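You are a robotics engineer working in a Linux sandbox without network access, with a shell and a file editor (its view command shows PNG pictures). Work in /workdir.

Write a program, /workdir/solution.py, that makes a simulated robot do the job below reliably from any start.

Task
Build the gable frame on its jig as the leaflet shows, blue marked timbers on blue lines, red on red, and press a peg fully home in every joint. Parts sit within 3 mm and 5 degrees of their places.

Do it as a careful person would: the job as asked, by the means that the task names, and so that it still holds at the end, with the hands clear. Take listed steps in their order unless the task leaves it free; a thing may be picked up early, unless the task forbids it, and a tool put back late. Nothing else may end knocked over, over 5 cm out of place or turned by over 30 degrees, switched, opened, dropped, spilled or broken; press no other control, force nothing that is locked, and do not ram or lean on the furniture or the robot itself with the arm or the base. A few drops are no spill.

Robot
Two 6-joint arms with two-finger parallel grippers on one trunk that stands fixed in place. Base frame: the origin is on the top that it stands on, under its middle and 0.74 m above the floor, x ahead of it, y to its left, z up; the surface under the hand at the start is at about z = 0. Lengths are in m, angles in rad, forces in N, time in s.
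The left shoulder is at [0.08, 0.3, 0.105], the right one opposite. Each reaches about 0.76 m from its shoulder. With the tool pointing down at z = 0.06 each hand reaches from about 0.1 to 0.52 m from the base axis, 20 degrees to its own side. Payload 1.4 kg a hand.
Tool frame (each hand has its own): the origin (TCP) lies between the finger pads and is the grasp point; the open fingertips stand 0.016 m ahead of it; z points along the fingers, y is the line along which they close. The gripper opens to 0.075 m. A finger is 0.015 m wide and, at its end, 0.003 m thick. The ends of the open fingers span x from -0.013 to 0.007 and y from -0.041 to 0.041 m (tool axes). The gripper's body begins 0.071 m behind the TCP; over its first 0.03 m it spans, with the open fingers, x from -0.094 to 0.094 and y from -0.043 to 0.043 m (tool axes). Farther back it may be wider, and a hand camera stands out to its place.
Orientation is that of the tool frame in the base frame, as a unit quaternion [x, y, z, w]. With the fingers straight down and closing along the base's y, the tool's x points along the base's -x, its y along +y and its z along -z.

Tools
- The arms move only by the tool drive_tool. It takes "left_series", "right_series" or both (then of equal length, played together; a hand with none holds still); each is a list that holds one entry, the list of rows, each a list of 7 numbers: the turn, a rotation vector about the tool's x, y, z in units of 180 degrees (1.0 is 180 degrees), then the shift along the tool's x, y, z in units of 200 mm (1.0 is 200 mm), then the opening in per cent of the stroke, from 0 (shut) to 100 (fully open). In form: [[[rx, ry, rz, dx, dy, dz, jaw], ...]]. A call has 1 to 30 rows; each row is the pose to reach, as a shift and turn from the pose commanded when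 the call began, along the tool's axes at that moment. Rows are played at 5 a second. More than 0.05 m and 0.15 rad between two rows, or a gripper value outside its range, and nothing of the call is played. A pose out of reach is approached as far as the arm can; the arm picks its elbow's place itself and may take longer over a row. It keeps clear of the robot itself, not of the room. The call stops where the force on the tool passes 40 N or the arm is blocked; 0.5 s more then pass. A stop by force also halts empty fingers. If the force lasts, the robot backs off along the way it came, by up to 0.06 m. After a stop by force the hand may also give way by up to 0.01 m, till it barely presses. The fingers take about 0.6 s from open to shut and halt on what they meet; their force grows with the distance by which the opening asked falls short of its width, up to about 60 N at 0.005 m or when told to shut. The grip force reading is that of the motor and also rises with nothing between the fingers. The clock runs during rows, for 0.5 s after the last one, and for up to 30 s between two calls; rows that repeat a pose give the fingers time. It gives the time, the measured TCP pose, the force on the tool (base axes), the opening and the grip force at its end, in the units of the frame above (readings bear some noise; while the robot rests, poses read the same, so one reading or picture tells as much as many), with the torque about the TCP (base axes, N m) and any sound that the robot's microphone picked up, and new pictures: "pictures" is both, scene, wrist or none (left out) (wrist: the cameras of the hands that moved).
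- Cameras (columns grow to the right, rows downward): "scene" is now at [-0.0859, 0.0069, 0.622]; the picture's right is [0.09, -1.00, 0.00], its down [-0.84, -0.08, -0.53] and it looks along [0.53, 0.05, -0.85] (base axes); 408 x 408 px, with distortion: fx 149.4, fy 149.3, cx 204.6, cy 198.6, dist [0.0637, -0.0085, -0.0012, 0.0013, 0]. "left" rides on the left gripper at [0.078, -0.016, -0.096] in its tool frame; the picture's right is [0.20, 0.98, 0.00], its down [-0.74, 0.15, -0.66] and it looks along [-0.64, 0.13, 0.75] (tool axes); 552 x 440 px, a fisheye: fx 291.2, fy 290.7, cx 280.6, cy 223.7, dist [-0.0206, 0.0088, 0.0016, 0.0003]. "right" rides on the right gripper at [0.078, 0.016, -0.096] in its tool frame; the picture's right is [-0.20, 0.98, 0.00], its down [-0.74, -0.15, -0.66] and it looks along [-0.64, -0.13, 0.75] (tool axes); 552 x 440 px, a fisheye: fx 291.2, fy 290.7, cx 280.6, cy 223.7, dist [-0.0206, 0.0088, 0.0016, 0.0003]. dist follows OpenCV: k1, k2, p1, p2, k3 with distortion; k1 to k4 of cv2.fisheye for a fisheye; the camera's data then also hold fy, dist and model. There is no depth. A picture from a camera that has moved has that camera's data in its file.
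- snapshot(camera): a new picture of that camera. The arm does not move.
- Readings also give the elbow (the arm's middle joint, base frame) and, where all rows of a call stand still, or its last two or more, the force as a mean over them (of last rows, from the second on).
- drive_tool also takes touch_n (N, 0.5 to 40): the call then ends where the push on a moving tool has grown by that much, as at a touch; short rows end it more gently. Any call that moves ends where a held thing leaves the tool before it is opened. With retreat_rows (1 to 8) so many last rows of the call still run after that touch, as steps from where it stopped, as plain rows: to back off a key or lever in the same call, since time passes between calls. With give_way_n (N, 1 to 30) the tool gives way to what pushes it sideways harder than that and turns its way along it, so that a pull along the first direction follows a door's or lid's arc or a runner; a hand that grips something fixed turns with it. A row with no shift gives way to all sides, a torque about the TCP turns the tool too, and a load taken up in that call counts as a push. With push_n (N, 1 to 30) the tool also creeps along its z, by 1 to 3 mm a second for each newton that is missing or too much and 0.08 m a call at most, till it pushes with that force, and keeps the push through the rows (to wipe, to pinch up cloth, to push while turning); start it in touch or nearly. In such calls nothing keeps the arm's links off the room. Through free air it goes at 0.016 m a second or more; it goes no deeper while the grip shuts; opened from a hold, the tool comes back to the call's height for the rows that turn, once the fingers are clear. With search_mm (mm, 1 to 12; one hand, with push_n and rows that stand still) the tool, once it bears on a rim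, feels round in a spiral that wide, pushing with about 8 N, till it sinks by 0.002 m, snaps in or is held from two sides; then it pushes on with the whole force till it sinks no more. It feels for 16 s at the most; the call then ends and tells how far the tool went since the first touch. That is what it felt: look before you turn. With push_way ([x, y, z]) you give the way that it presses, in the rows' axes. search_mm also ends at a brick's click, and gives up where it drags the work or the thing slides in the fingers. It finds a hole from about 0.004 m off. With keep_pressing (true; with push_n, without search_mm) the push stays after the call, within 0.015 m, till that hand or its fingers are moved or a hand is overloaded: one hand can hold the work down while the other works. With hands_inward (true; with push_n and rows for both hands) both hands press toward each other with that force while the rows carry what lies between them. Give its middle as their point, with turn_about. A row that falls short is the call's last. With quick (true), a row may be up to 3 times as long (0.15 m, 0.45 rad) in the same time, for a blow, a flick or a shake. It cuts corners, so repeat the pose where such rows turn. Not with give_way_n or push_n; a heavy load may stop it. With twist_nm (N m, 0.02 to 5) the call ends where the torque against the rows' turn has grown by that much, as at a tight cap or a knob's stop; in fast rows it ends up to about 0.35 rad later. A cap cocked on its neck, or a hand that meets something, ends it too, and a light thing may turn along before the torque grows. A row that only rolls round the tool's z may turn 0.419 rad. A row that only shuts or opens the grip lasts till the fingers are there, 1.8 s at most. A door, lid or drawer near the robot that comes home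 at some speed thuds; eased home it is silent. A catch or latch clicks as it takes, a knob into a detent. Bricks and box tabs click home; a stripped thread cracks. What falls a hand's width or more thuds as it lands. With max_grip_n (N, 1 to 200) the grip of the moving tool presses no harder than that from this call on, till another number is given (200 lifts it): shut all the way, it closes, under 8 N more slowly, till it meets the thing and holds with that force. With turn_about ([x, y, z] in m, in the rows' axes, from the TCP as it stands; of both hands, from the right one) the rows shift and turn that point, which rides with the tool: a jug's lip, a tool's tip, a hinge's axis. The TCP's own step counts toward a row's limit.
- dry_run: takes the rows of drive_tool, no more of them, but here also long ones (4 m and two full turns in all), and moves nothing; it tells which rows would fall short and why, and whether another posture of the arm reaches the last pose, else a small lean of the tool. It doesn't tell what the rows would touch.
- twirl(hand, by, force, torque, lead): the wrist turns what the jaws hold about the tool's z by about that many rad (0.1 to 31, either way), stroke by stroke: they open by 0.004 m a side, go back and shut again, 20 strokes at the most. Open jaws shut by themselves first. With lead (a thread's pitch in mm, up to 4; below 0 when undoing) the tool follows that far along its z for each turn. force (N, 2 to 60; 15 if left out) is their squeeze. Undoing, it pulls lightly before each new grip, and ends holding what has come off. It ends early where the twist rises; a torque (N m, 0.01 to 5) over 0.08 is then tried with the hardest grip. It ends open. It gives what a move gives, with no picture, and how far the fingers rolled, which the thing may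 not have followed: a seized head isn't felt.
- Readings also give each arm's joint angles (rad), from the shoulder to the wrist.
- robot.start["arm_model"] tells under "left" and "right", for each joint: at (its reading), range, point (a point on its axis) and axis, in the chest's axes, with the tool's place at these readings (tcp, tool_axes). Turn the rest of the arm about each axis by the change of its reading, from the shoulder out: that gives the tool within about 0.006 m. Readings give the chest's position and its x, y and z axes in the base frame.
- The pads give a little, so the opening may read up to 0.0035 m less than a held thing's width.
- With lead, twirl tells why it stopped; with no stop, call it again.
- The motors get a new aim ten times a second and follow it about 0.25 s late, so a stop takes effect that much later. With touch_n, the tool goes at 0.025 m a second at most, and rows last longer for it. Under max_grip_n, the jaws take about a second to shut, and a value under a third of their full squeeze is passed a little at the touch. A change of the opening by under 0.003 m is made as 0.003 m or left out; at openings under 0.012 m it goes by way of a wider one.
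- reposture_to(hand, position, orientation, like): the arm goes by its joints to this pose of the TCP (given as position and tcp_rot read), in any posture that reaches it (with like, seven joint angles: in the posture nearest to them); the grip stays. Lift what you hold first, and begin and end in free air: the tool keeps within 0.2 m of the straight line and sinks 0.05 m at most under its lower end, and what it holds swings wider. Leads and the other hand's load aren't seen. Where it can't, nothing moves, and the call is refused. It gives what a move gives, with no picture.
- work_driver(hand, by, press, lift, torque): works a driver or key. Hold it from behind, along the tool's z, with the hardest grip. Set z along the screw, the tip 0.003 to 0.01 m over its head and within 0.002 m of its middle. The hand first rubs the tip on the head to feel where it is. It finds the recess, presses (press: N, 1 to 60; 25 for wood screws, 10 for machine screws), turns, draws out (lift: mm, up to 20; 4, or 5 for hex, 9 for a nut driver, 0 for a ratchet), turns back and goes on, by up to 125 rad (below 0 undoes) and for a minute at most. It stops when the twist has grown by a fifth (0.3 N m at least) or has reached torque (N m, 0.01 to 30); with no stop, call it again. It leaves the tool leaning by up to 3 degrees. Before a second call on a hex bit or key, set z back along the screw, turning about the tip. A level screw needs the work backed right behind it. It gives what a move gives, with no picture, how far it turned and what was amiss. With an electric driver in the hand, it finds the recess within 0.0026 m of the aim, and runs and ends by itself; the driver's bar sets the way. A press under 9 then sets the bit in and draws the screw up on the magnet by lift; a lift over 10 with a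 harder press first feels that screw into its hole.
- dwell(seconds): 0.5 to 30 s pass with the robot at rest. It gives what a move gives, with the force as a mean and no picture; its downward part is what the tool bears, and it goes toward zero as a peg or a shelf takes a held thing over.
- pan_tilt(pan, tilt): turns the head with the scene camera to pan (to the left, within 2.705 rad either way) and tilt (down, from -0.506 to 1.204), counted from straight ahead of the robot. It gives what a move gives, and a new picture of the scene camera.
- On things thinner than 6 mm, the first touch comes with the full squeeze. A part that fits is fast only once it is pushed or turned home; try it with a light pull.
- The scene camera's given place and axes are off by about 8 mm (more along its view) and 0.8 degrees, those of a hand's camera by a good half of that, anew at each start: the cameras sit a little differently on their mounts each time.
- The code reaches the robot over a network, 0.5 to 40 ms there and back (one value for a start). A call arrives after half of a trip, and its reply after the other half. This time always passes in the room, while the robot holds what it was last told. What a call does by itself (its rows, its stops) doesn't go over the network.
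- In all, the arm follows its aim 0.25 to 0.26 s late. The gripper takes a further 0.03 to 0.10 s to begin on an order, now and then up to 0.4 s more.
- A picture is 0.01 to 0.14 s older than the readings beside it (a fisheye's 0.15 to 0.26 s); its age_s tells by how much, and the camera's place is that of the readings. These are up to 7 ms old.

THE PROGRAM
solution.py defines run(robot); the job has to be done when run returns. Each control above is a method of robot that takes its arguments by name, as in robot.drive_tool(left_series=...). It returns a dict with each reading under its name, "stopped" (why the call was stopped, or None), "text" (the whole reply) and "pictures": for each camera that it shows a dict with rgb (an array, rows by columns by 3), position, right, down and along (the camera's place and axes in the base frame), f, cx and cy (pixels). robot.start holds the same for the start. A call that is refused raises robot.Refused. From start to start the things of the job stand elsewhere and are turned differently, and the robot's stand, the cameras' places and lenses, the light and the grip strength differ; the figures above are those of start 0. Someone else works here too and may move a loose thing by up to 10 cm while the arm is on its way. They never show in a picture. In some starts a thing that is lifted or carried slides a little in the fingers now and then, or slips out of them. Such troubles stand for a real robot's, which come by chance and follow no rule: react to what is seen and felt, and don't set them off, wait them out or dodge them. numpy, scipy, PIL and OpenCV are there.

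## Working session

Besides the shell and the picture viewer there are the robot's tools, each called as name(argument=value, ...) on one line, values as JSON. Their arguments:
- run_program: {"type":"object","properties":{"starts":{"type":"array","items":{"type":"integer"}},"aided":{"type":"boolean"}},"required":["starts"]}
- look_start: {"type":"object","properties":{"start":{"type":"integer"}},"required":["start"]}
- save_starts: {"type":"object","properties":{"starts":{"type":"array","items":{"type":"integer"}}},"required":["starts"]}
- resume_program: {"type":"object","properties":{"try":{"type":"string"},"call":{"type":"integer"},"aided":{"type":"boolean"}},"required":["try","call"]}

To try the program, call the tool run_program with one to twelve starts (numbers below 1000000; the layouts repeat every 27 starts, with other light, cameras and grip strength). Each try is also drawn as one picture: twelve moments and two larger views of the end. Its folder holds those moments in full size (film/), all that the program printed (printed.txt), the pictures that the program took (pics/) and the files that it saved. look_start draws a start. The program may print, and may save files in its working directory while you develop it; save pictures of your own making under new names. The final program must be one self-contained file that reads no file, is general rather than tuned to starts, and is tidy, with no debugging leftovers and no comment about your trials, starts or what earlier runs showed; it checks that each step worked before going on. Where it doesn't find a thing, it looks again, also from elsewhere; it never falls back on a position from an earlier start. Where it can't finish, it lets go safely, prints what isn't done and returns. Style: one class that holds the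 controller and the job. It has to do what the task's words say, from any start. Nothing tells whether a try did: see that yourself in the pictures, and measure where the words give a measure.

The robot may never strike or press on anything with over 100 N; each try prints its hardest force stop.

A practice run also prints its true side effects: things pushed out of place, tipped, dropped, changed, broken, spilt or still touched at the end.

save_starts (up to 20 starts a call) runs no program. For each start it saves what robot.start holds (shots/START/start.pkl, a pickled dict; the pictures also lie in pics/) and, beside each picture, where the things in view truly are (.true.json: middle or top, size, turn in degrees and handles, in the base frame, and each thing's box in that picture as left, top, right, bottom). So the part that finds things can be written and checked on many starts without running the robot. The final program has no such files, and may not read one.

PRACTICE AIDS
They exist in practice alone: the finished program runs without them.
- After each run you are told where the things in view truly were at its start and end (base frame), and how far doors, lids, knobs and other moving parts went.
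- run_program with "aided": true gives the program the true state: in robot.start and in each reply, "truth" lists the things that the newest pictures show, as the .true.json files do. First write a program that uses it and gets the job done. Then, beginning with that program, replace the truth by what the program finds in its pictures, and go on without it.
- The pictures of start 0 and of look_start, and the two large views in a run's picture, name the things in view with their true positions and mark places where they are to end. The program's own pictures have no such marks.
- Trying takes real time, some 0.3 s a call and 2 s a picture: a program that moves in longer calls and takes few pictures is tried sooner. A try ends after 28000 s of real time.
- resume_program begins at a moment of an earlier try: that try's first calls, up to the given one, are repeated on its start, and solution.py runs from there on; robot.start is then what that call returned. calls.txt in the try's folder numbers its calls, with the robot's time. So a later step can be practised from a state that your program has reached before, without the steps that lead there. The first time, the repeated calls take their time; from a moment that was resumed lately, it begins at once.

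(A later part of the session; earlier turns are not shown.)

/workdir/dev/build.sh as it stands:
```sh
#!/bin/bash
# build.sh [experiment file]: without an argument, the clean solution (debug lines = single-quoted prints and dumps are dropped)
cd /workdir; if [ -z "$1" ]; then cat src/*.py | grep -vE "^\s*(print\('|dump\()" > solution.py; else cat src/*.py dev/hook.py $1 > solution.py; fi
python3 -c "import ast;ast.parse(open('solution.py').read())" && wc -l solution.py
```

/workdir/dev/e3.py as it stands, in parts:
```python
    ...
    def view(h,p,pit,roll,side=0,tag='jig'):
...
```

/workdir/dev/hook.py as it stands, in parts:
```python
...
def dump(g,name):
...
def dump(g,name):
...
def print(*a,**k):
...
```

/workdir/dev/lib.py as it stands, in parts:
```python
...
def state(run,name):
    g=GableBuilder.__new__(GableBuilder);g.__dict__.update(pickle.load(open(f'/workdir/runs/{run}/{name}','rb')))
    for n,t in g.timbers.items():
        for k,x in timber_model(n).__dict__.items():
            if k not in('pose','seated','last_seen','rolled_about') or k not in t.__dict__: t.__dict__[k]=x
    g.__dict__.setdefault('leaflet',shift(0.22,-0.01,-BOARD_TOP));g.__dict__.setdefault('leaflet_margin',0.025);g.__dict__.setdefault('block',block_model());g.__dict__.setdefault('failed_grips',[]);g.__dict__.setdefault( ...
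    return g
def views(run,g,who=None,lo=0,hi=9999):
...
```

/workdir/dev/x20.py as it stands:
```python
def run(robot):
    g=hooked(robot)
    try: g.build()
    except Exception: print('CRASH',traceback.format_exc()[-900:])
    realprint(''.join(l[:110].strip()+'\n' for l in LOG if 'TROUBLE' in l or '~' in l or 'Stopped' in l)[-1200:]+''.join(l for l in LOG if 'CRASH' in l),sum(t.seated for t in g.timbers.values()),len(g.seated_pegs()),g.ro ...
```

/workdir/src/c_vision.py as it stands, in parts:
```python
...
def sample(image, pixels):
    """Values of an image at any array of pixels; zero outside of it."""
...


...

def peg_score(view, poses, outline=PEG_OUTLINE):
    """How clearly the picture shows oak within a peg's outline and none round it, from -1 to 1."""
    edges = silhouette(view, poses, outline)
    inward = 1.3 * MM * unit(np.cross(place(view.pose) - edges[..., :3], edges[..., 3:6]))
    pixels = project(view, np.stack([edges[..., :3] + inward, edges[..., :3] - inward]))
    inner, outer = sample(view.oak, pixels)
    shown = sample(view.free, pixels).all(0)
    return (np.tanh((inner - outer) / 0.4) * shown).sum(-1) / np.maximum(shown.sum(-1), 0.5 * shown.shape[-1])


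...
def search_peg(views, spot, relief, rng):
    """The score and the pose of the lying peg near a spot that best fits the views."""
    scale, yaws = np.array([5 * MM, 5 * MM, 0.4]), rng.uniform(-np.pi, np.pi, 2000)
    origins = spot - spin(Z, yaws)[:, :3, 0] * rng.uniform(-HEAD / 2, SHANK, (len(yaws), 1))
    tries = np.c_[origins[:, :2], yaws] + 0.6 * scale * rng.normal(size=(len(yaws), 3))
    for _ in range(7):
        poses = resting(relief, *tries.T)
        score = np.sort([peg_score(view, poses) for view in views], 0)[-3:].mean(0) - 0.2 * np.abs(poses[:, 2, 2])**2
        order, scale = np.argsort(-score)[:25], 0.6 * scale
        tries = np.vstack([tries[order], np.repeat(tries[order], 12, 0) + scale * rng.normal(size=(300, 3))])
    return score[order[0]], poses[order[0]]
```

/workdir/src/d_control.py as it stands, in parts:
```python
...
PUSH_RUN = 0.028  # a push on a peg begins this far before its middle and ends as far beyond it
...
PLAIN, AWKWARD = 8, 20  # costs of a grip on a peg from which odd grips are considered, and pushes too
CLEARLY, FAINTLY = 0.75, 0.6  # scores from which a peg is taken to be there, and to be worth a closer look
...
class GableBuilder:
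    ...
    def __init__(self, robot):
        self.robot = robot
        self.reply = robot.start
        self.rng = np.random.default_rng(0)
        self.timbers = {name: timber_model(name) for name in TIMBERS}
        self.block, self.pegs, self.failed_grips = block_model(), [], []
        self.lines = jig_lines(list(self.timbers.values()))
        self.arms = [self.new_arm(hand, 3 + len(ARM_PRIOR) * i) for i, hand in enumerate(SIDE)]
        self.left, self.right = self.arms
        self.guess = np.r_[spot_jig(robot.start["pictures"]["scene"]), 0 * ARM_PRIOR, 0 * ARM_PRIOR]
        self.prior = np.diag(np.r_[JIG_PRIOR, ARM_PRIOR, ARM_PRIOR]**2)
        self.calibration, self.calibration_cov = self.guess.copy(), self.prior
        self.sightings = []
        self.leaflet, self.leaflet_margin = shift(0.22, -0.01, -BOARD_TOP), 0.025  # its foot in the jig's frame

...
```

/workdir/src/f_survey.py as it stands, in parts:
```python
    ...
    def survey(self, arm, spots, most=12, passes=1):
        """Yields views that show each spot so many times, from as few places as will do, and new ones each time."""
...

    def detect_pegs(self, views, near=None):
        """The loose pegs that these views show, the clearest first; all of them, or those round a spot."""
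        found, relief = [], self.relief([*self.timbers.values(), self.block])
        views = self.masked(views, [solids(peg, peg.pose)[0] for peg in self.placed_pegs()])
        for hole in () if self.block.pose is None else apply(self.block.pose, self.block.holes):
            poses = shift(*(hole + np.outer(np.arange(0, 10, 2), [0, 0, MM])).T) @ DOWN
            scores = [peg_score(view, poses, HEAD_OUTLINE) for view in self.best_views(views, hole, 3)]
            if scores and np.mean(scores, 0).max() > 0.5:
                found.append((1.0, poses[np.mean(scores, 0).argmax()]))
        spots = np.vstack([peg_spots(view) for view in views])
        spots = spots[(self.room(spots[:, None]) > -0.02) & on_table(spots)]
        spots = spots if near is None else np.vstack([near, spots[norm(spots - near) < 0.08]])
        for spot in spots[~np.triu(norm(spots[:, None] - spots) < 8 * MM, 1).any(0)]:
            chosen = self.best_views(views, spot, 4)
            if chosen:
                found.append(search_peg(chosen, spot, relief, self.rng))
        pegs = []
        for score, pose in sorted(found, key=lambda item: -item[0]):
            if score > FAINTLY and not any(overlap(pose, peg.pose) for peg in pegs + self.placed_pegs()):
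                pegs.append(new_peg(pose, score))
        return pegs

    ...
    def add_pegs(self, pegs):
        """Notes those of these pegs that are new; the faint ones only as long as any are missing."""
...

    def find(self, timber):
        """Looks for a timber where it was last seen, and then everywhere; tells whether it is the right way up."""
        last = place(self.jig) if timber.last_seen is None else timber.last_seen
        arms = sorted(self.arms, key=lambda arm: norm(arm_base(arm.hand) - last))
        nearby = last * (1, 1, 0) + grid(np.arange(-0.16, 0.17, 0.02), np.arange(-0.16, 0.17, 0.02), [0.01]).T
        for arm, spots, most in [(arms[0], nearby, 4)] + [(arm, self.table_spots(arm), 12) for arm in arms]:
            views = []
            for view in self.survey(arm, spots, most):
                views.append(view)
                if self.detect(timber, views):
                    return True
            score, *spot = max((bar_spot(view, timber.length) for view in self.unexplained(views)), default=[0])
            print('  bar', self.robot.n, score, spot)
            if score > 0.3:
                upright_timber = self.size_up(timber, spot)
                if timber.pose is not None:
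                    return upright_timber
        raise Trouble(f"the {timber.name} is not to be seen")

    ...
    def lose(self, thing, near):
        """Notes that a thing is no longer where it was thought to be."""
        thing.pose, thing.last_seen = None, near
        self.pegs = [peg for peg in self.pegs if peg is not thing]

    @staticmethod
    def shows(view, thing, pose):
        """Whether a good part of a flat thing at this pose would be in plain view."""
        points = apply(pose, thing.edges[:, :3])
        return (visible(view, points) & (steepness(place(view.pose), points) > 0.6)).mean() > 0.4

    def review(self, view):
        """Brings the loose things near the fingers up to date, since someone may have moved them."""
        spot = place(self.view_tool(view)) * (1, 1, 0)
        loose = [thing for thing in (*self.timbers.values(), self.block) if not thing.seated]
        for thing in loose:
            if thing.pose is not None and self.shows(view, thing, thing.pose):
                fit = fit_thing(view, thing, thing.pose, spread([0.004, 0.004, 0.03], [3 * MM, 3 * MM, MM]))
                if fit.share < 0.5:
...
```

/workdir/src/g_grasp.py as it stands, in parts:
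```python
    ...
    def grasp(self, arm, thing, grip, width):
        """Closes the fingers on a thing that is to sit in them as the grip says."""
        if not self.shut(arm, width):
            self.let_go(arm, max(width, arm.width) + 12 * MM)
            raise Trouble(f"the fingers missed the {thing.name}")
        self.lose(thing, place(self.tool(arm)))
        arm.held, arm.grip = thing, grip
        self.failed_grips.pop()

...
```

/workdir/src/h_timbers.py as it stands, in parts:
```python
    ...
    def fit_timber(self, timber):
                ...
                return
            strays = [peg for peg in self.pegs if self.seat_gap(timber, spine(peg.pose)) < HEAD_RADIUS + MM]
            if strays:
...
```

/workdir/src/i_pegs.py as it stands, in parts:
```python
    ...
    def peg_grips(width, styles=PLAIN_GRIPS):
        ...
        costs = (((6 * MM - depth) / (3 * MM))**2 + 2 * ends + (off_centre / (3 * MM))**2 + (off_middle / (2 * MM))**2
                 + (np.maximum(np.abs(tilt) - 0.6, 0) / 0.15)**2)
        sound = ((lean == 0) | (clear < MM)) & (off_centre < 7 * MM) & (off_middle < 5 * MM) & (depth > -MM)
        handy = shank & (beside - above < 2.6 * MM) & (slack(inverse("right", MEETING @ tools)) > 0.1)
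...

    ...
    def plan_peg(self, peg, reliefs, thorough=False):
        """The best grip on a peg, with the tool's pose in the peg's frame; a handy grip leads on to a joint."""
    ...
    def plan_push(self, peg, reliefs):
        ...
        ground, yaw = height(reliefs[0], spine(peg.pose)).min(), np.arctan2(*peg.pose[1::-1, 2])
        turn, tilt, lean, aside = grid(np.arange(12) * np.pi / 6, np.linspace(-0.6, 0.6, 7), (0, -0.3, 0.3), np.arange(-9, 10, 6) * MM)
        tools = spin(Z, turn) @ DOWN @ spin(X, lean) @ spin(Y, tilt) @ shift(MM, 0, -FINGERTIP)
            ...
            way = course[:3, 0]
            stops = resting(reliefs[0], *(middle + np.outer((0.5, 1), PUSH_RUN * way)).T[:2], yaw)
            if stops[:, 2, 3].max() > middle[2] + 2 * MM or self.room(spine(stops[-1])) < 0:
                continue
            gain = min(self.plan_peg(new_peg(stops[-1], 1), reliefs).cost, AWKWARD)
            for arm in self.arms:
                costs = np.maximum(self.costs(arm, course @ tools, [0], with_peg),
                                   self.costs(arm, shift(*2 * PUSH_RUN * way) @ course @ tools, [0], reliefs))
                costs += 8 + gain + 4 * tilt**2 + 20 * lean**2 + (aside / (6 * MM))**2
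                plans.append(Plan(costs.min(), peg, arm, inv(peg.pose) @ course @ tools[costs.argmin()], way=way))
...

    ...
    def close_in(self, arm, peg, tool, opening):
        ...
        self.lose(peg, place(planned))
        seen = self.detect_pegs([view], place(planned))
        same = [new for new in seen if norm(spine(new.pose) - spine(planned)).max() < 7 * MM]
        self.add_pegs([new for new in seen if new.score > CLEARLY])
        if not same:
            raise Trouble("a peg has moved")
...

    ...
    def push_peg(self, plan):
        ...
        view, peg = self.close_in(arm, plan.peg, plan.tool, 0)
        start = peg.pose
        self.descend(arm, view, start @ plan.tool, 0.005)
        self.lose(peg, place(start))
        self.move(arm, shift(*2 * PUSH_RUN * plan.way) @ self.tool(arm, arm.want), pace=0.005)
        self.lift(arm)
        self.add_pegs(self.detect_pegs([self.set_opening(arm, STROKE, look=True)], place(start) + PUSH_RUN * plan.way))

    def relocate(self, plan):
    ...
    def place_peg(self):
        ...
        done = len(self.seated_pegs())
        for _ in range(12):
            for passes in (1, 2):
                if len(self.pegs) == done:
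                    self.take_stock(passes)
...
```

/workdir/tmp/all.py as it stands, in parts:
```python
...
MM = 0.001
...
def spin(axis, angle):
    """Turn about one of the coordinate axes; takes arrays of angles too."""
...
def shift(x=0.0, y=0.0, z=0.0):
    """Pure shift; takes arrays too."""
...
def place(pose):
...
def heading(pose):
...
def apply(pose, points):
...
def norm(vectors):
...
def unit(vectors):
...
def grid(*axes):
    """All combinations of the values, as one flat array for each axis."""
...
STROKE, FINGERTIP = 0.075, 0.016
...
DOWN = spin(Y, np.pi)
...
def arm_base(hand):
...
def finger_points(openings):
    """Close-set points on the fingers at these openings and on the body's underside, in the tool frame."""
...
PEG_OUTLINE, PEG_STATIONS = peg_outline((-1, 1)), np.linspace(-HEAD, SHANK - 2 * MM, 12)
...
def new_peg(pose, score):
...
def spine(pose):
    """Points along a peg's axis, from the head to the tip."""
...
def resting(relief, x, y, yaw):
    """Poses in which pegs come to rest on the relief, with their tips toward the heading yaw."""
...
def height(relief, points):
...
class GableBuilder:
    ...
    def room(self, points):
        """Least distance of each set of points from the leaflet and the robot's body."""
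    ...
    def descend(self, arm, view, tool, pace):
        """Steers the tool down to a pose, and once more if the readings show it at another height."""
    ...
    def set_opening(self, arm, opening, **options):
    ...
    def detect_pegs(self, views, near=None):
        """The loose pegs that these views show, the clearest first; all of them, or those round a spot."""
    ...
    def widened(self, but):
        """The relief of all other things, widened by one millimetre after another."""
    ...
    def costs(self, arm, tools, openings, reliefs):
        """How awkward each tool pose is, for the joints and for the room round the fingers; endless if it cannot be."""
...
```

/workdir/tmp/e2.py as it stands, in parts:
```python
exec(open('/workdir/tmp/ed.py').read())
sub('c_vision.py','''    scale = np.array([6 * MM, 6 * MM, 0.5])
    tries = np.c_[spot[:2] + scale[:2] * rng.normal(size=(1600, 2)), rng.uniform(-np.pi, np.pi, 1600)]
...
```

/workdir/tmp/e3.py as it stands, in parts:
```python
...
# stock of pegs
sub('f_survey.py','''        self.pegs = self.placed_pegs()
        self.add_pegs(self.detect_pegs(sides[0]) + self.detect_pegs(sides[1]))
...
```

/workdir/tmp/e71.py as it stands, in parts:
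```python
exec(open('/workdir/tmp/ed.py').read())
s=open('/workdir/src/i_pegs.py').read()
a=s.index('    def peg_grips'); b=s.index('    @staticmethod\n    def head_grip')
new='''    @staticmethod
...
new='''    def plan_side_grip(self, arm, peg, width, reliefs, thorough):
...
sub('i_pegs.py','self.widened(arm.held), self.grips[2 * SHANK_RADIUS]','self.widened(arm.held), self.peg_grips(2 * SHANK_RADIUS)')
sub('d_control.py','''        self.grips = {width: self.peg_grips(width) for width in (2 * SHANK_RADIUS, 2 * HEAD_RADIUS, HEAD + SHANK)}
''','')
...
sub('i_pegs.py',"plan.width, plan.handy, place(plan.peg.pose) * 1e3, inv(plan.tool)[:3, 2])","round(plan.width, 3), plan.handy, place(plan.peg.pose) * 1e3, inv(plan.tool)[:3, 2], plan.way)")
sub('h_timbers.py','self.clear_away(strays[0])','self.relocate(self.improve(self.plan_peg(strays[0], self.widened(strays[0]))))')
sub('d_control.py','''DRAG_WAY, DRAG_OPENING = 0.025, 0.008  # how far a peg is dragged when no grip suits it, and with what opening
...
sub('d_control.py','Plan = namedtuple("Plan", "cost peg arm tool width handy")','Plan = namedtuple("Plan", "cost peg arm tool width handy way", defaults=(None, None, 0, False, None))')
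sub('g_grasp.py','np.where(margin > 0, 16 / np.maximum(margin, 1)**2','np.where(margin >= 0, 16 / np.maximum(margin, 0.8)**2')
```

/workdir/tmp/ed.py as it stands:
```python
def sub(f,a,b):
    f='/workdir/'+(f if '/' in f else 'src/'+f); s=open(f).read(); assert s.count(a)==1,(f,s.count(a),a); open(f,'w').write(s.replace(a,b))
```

View /workdir/tmp/a.png

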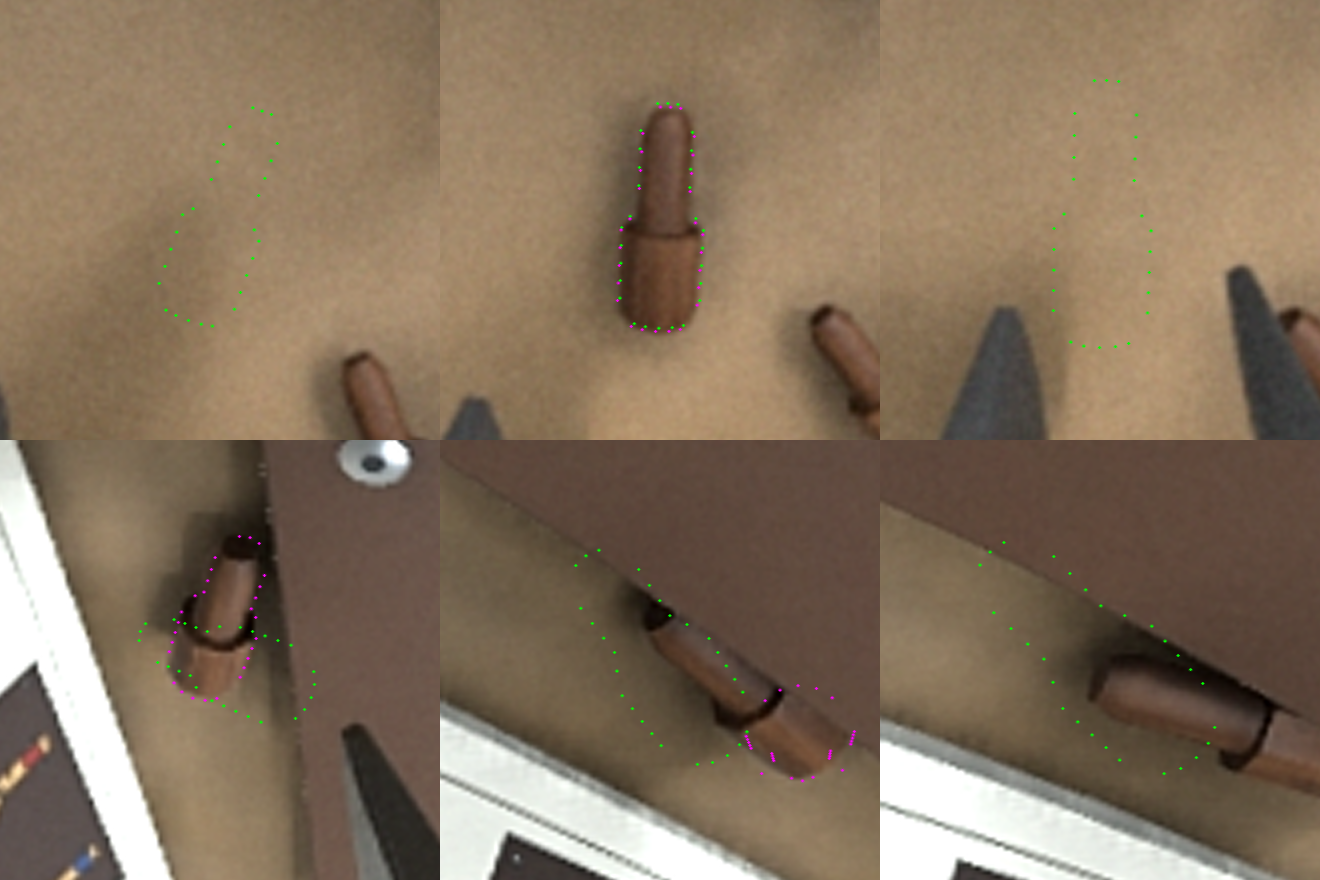

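```bash
cd /workdir; cat > tmp/t76.py <<'E'
exec(open('/workdir/dev/lib.py').read())
cv2.setNumThreads(0)
out={}
for run in sys.argv[2:]:
    g=state(run,'survey.pkl'); g.robot=SimpleNamespace(n=0); g.pegs=[]
    V=[v for v in views(run,g,'take_stock',0,95) if v.hand=='right']; t=time.time()
    P=g.detect_pegs(V); t=time.time()-t
    T={tuple(x['centre']):x for v in V if v.truth for x in v.truth if x['name']=='oak peg'}
    out[run]=[(p.score,p.pose) for p in P]
    print(run,round(t),' '.join(f"{p.score:.2f}"+('^%d'%(p.pose[2,3]*1e3) if p.pose[2,3]>0.008 else '') for p in P))
pickle.dump(out,open(sys.argv[1],'wb'))
E
R1="038_start4 038_start6 038_start7 038_start8 036_start2"; R2="038_start11 038_start13 038_start14 037_start14 036_start14 036_start3 037_start5"
python3 tmp/t76.py tmp/pa.pkl $R1 > tmp/o1.txt & sleep 2; python3 tmp/t76.py tmp/pb.pkl $R2 > tmp/o2.txt; wait; cat tmp/o1.txt tmp/o2.txt
cat > tmp/e72.py <<'E'
exec(open('/workdir/tmp/ed.py').read())
sub('c_vision.py','''def peg_score(view, poses, outline=PEG_OUTLINE):
    """How clearly the picture shows oak within a peg's outline and none round it, from -1 to 1."""
''','''def peg_score(view, poses, outline=PEG_OUTLINE, relief=None):
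    """How clearly the picture shows oak within a peg's outline and none round it, from -1 to 1.

    What the relief hides counts for a little."""
''')
sub('c_vision.py','''    shown = sample(view.free, pixels).all(0)
    return (np.tanh((inner - outer) / 0.4) * shown).sum(-1) / np.maximum(shown.sum(-1), 0.5 * shown.shape[-1])
''','''    shown, marks = sample(view.free, pixels).all(0), np.tanh((inner - outer) / 0.4)
    if relief is not None:
        points = edges[..., :3] + np.multiply.outer((7 * MM, 20 * MM), unit(place(view.pose) - edges[..., :3]))
        marks = np.where((height(relief, points) > points[..., 2]).any(0), np.maximum(marks, 0.4), marks)
    return (marks * shown).sum(-1) / np.maximum(shown.sum(-1), 0.5 * shown.shape[-1])
''')
sub('c_vision.py','''        score = np.sort([peg_score(view, poses) for view in views], 0)[-3:].mean(0) - 0.2 * np.abs(poses[:, 2, 2])**2
''','''        end_on = [(unit(place(poses) - place(view.pose)) * poses[:, :3, 2]).sum(1) for view in views]
        scores = [peg_score(view, poses, relief=relief) for view in views] - 0.25 * np.power(end_on, 6)
        score = np.sort(scores, 0)[-3:].mean(0) - 0.2 * poses[:, 2, 2]**2
''')
E
python3 tmp/e72.py
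python3 tmp/t76.py tmp/pc.pkl $R1 > tmp/o1.txt & sleep 2; python3 tmp/t76.py tmp/pd.pkl $R2 > tmp/o2.txt; wait; echo; cat tmp/o1.txt tmp/o2.txt
```

```text
038_start4 29 0.90 0.87 0.87 0.86 0.86 0.80 0.79 0.75 0.70 0.65 0.63
038_start6 31 0.93 0.93 0.90 0.89 0.89 0.89 0.88 0.85 0.81 0.80 0.68^12
038_start7 27 0.90 0.90 0.88 0.88 0.83 0.82 0.80^11 0.79^11 0.77 0.77 0.65
038_start8 29 0.98 0.96 0.94 0.93 0.91 0.90 0.87 0.86 0.86 0.85 0.80
036_start2 24 0.97 0.93 0.91 0.90 0.89 0.88 0.88 0.85 0.84 0.83 0.82
038_start11 26 1.00^26 0.95 0.94 0.91 0.89 0.87 0.86 0.84 0.83 0.83 0.83
038_start13 25 0.97 0.96 0.92 0.92 0.90 0.89 0.85^11 0.84 0.83 0.80 0.80
038_start14 23 1.00^25 0.94 0.93 0.93 0.91 0.90 0.84 0.82 0.77 0.77 0.74
037_start14 25 1.00^25 0.93 0.93 0.90 0.88 0.88 0.87 0.81 0.75 0.74 0.69
036_start14 22 1.00^26 0.93 0.90 0.88 0.86 0.86 0.85 0.84 0.83 0.81 0.75
036_start3 28 0.95 0.91 0.89 0.88 0.88 0.87 0.87 0.84 0.83 0.79 0.68
037_start5 24 0.94 0.87 0.85 0.85 0.84 0.82 0.82 0.81 0.81 0.81 0.77

038_start4 35 0.90 0.87 0.87 0.85 0.84 0.79 0.77 0.75 0.70 0.62 0.62
038_start6 32 0.93 0.93 0.90 0.89 0.88 0.88 0.86 0.84 0.80 0.79 0.67^12
038_start7 26 0.90 0.89 0.88 0.84 0.83 0.81 0.79^11 0.77^11 0.76 0.75 0.65
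038_start8 31 0.98 0.96 0.93 0.93 0.91 0.88 0.87 0.85 0.85 0.84 0.81
036_start2 30 0.97 0.93 0.90 0.90 0.88 0.88 0.87 0.84 0.83 0.82 0.82
038_start11 26 1.00^26 0.95 0.94 0.90 0.89 0.86 0.85 0.84 0.81 0.80 0.79
038_start13 22 0.97 0.96 0.92 0.92 0.90 0.89 0.85^11 0.83 0.83 0.80 0.79
038_start14 23 1.00^25 0.93 0.93 0.93 0.91 0.89 0.83 0.82 0.78 0.76 0.73
037_start14 27 1.00^25 0.93 0.91 0.90 0.88 0.87 0.87 0.79 0.74 0.74 0.69
036_start14 23 1.00^26 0.92 0.88 0.86 0.86 0.85 0.85 0.84 0.82 0.81 0.75
036_start3 38 0.95 0.91 0.88 0.88 0.88 0.87 0.87 0.84 0.83 0.79 0.69
037_start5 31 0.94 0.87 0.84 0.83 0.82 0.82 0.81 0.81 0.81 0.80 0.77
```

```bash
cd /workdir; cat > tmp/e73.py <<'E'
exec(open('/workdir/tmp/ed.py').read())
sub('f_survey.py','def detect_pegs(self, views, near=None):','def detect_pegs(self, views, near=None, radius=0.02):')
sub('f_survey.py','spots[norm(spots - near) < 0.08]','spots[norm(spots - near) < radius]')
sub('f_survey.py','''        thing.pose, thing.last_seen = None, near
        self.pegs = [peg for peg in self.pegs if peg is not thing]
''','''        thing.pose, thing.last_seen = None, near
        if thing.name == "peg":
            self.pegs, self.stirred = [peg for peg in self.pegs if peg is not thing], near

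    def patch(self, spot, radius):
        """The arm that is nearest to a spot, and a grid over the table round it."""
        steps = np.arange(-radius, radius + MM, 0.02)
        return min(self.arms, key=lambda arm: norm(arm_base(arm.hand) - spot)), spot * (1, 1, 0) + grid(steps, steps, [0.01]).T

    def look_round(self):
        """Looks from two sides for pegs round the spot where one was lost or disturbed."""
        if self.stirred is not None:
            spot, self.stirred = self.stirred * (1, 1, 0) + (0, 0, 0.01), None
            views = list(self.survey(*self.patch(spot, 0.04), 2, passes=2))
            self.add_pegs(self.detect_pegs(views, spot, 0.13) if views else [])
''')
sub('f_survey.py','''        nearby = last * (1, 1, 0) + grid(np.arange(-0.16, 0.17, 0.02), np.arange(-0.16, 0.17, 0.02), [0.01]).T
        for arm, spots, most in [(arms[0], nearby, 4)] +''','''        for arm, spots, most in [(*self.patch(last, 0.16), 4)] +''')
sub('d_control.py','''        self.sightings = []
''','''        self.sightings, self.stirred = [], None
''')
sub('g_grasp.py','''        arm.held, arm.grip = thing, grip
''','''        arm.held, arm.grip, self.stirred = thing, grip, None
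''')
sub('i_pegs.py','''        seen = self.detect_pegs([view], place(planned))
        same = [new for new in seen if norm(spine(new.pose) - spine(planned)).max() < 7 * MM]
        self.add_pegs([new for new in seen if new.score > CLEARLY])
''','''        same = [new for new in self.detect_pegs([view], place(planned)) if norm(spine(new.pose) - spine(planned)).max() < 7 * MM]
''')
sub('i_pegs.py','''        start = peg.pose
        self.descend(arm, view, start @ plan.tool, 0.005)
        self.lose(peg, place(start))
''','''        self.descend(arm, view, peg.pose @ plan.tool, 0.005)
        self.lose(peg, place(peg.pose) + PUSH_RUN * plan.way)
''')
sub('i_pegs.py','''        self.add_pegs(self.detect_pegs([self.set_opening(arm, STROKE, look=True)], place(start) + PUSH_RUN * plan.way))
''','')
sub('i_pegs.py','''        for _ in range(12):
            for passes''','''        for _ in range(12):
            self.look_round()
            for passes''')
sub('h_timbers.py','''            strays = [peg''','''            self.look_round()
            strays = [peg''')
sub('i_pegs.py',"+ (np.maximum(np.abs(tilt) - 0.6, 0) / 0.15)**2)","+ (np.maximum(np.abs(tilt) - 0.6, 0) / 0.15)**2 + (lean / 0.15)**2 * (1 - ends))")
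sub('i_pegs.py',"& (depth > -MM)","& (np.abs(lean) < 0.27)")
sub('i_pegs.py',"np.outer((0.5, 1), PUSH_RUN * way)","np.outer((0.5, 1, 1.5), PUSH_RUN * way)")
sub('i_pegs.py','''            gain = min(self.plan_peg(new_peg(stops[-1], 1), reliefs).cost, AWKWARD)
''','''            gain = min(self.plan_peg(new_peg(stops[-1], 1), reliefs).cost, AWKWARD)
            gain += 100 * np.diff(np.abs(norm([middle, place(stops[-1])] - arm_base("right")) - 0.35))[0]
''')
sub('i_pegs.py',"costs += 8 + gain + 4 * tilt**2 + 20 * lean**2 + (aside / (6 * MM))**2","costs += 6 + gain + 6 * np.cos(turn)**2 + 4 * tilt**2 + 20 * lean**2 + (aside / (6 * MM))**2")
sub('i_pegs.py',"np.linspace(-0.6, 0.6, 7), (0, -0.3, 0.3), np.arange(-9, 10, 6) * MM)","np.linspace(-0.7, 0.7, 9), (0, -0.3, 0.3), np.arange(-10, 11, 5) * MM)")
sub('dev/lib.py',"g.__dict__.setdefault('pegs',[]);","g.__dict__.setdefault('pegs',[]);g.__dict__.setdefault('stirred',None);")
E
python3 tmp/e73.py; python3 tmp/t71.py
```

```text
036_start11/t7.pkl 2.7 0.8 0.0 ['[ 669 -248]inf>10r35']
036_start13/t7.pkl 1.1 8.6 9.3 ['[ 160 -327]17>16r8 push19[-0.378 -0.926  0.   ]', '[ 355 -131]inf>13r35']
036_start14/t7.pkl 2.0 2.6 6.1 ['[ 514 -129]inf>17r35 push10[-0.919 -0.394  0.   ]', '[562 -59]inf>36r13 push29[0.372 0.928 0.   ]']
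036_start2/t7.pkl 1.4 9.0 0.0 ['[ 83 -67]29>14l13']
036_start3/t7.pkl 1.3 8.1 8.4 ['[526 -58]11>9r13', '[ 143 -346]22>16r13 push25[-0.384 -0.923  0.   ]']
036_start7/t7.pkl 1.5 8.3 0.0 ['[ 268 -132]34>11r35', '[ 310 -263]inf>14r35']
037_start11/survey.pkl 1.8 0.9 0.0 ['[ 670 -247]inf>10r35']
037_start13/survey.pkl 1.6 9.0 9.7 ['[ 160 -327]17>15r8 push19[-0.378 -0.926  0.   ]', '[ 355 -131]inf>14r35']
037_start14/survey.pkl 1.6 3.0 6.3 ['[ 513 -130]inf>14r35 push11[-0.92  -0.392  0.   ]', '[561 -60]inf>29r35 push29[0.373 0.928 0.   ]']
037_start4/survey.pkl 1.4 19.1 10.2 ['[ 180 -278]10>8r13', '[ 160 -326]17>13r13', '[ 125 -246]25>21r13 push33[-0.385  0.923  0.   ]', '[ 538 -134]inf>12r35']
037_start5/survey.pkl 1.3 8.0 0.0 ['[ 148 -308]15>14r8', '[ 436 -195]24>5r8']
037_start6/survey.pkl 1.4 7.1 9.1 ['[ 150 -281]27>18l13 push27[ 0.715 -0.699  0.   ]', '[ 324 -138]inf>12r35']
037_start7/survey.pkl 1.4 4.1 0.0 ['[ 311 -263]inf>13r35']
037_start8/survey.pkl 1.6 10.1 1.3 ['[ 162 -284]22>12r13', '[ 497 -132]29>11r35', '[ 413 -129]inf>19r35 push25[-1.    -0.015  0.   ]']
```

```bash
cd /workdir; cat > tmp/t77.py <<'E'
exec(open('/workdir/dev/lib.py').read())
g=state('036_start14','t7.pkl'); g.robot=SimpleNamespace(n=0); g.failed_grips=[]; self=g
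peg=min(g.pegs,key=lambda p:norm(place(p.pose)[:2]*1e3-(562,-59))); reliefs=g.widened(peg); middle=place(peg.pose)
ground, yaw = height(reliefs[0], spine(peg.pose)).min(), np.arctan2(*peg.pose[1::-1, 2])
turn, tilt, lean, aside = grid(np.arange(12) * np.pi / 6, np.linspace(-0.7, 0.7, 9), (0, -0.3, 0.3), np.arange(-10, 11, 5) * MM)
tools = spin(Z, turn) @ DOWN @ spin(X, lean) @ spin(Y, tilt) @ shift(MM, 0, -FINGERTIP)
tools = shift(-PUSH_RUN, aside, ground + MM - apply(tools, finger_points([0]))[..., 2].min(1)) @ tools
with_peg=g.widened(None)
for course in shift(*middle[:2]) @ spin(Z, heading(self.jig) + np.arange(16) * np.pi / 8):
    way = course[:3, 0]
    stops = resting(reliefs[0], *(middle + np.outer((0.5, 1,1.5), PUSH_RUN * way)).T[:2], yaw)
    o=[]
    for arm in g.arms:
        a,b=self.costs(arm, course @ tools, [0], with_peg),self.costs(arm, shift(*2 * PUSH_RUN * way) @ course @ tools, [0], reliefs)
        c=np.maximum(a,b)+6 * np.cos(turn)**2 + 4 * tilt**2 + 20 * lean**2 + (aside / (6 * MM))**2;i=c.argmin()
        o.append(f'{a.min():.0f} {b.min():.0f} {c.min():.0f} t{turn[i]:.1f} {tilt[i]:.1f} {lean[i]:.1f} {aside[i]}')
    print(way,stops[:,2,3]*1e3,round(self.room(spine(stops[-1])),3),round(g.plan_peg(new_peg(stops[-1],1),reliefs).cost),o) if np.isfinite(g.plan_peg(new_peg(stops[-1],1),reliefs).cost) else print(way,stops[:,2,3]*1e3,round(self.room(spine(stops[-1])),3),'inf',o)
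E
python3 tmp/t77.py
```

```text
[1.    0.012 0.   ] [6.5 6.5 6.5] -0.022 inf ['inf 26 inf t0.0 -0.7 0.0 -0.01', '1 1 5 t4.7 0.7 -0.3 0.0']
[0.919 0.394 0.   ] [6.5 6.5 6.5] -0.019 inf ['inf 1 inf t0.0 -0.7 0.0 -0.01', '1 1 8 t4.2 0.7 -0.3 0.0']
[0.699 0.715 0.   ] [6.5 6.5 6.5] -0.011 inf ['inf 1 inf t0.0 -0.7 0.0 -0.01', '1 1 inf t0.0 -0.7 0.0 -0.01']
[0.372 0.928 0.   ] [6.5 6.5 6.5] 0.001 8 ['inf 1 inf t0.0 -0.7 0.0 -0.01', '1 1 12 t0.5 -0.5 0.3 -0.01']
[-0.012  1.     0.   ] [6.5 6.5 6.5] 0.015 inf ['5 1 9 t4.7 -0.7 0.3 -0.005', '0 1 5 t5.2 -0.5 0.0 -0.005']
[-0.394  0.919  0.   ] [ 6.5   13.427 18.5  ] 0.035 6 ['2 1 inf t0.0 -0.7 0.0 -0.01', '0 5 14 t5.8 -0.3 0.3 -0.01']
[-0.715  0.699  0.   ] [12.812 18.5   18.5  ] 0.047 6 ['2 inf inf t0.0 -0.7 0.0 -0.01', '0 1 inf t0.0 -0.7 0.0 -0.01']
[-0.928  0.372  0.   ] [17.699 18.5   18.5  ] 0.055 2 ['2 inf inf t0.0 -0.7 0.0 -0.01', '1 1 7 t2.1 0.7 -0.3 0.005']
[-1.    -0.012  0.   ] [19.593 18.5   18.5  ] 0.058 2 ['26 inf inf t0.0 -0.7 0.0 -0.01', '1 1 5 t1.6 0.7 -0.3 0.0']
[-0.919 -0.394  0.   ] [17.145 18.5   18.5  ] 0.055 2 ['4 inf inf t0.0 -0.7 0.0 -0.01', '2 1 8 t1.0 0.7 -0.3 0.0']
[-0.699 -0.715  0.   ] [11.909 18.5   18.5  ] 0.047 2 ['1 inf inf t0.0 -0.7 0.0 -0.01', '1 1 inf t0.0 -0.7 0.0 -0.01']
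[-0.372 -0.928  0.   ] [ 6.5   13.427 18.5  ] 0.035 2 ['1 17 28 t0.5 -0.7 -0.3 0.01', '2 1 15 t3.7 -0.5 0.3 0.01']
[ 0.012 -1.     0.   ] [6.5 6.5 6.5] 0.015 inf ['1 1 8 t1.6 -0.7 0.3 0.01', '1 0 6 t1.6 -0.5 -0.3 0.005']
[ 0.394 -0.919  0.   ] [6.5 6.5 6.5] 0.001 6 ['1 1 inf t0.0 -0.7 0.0 -0.01', '16 0 26 t2.6 -0.3 0.3 0.01']
[ 0.715 -0.699  0.   ] [6.5 6.5 6.5] -0.011 inf ['inf 1 inf t0.0 -0.7 0.0 -0.01', '1 0 inf t0.0 -0.7 0.0 -0.01']
[ 0.928 -0.372  0.   ] [6.5 6.5 6.5] -0.019 inf ['inf 2 inf t0.0 -0.7 0.0 -0.01', '1 1 7 t5.2 0.7 -0.3 -0.005']
```

```bash
cd /workdir; dev/build.sh dev/x20.py; df -h /workdir | tail -1
```

```text
2241 solution.py
/dev/vda        252G  6.3G   75G   8% /
```

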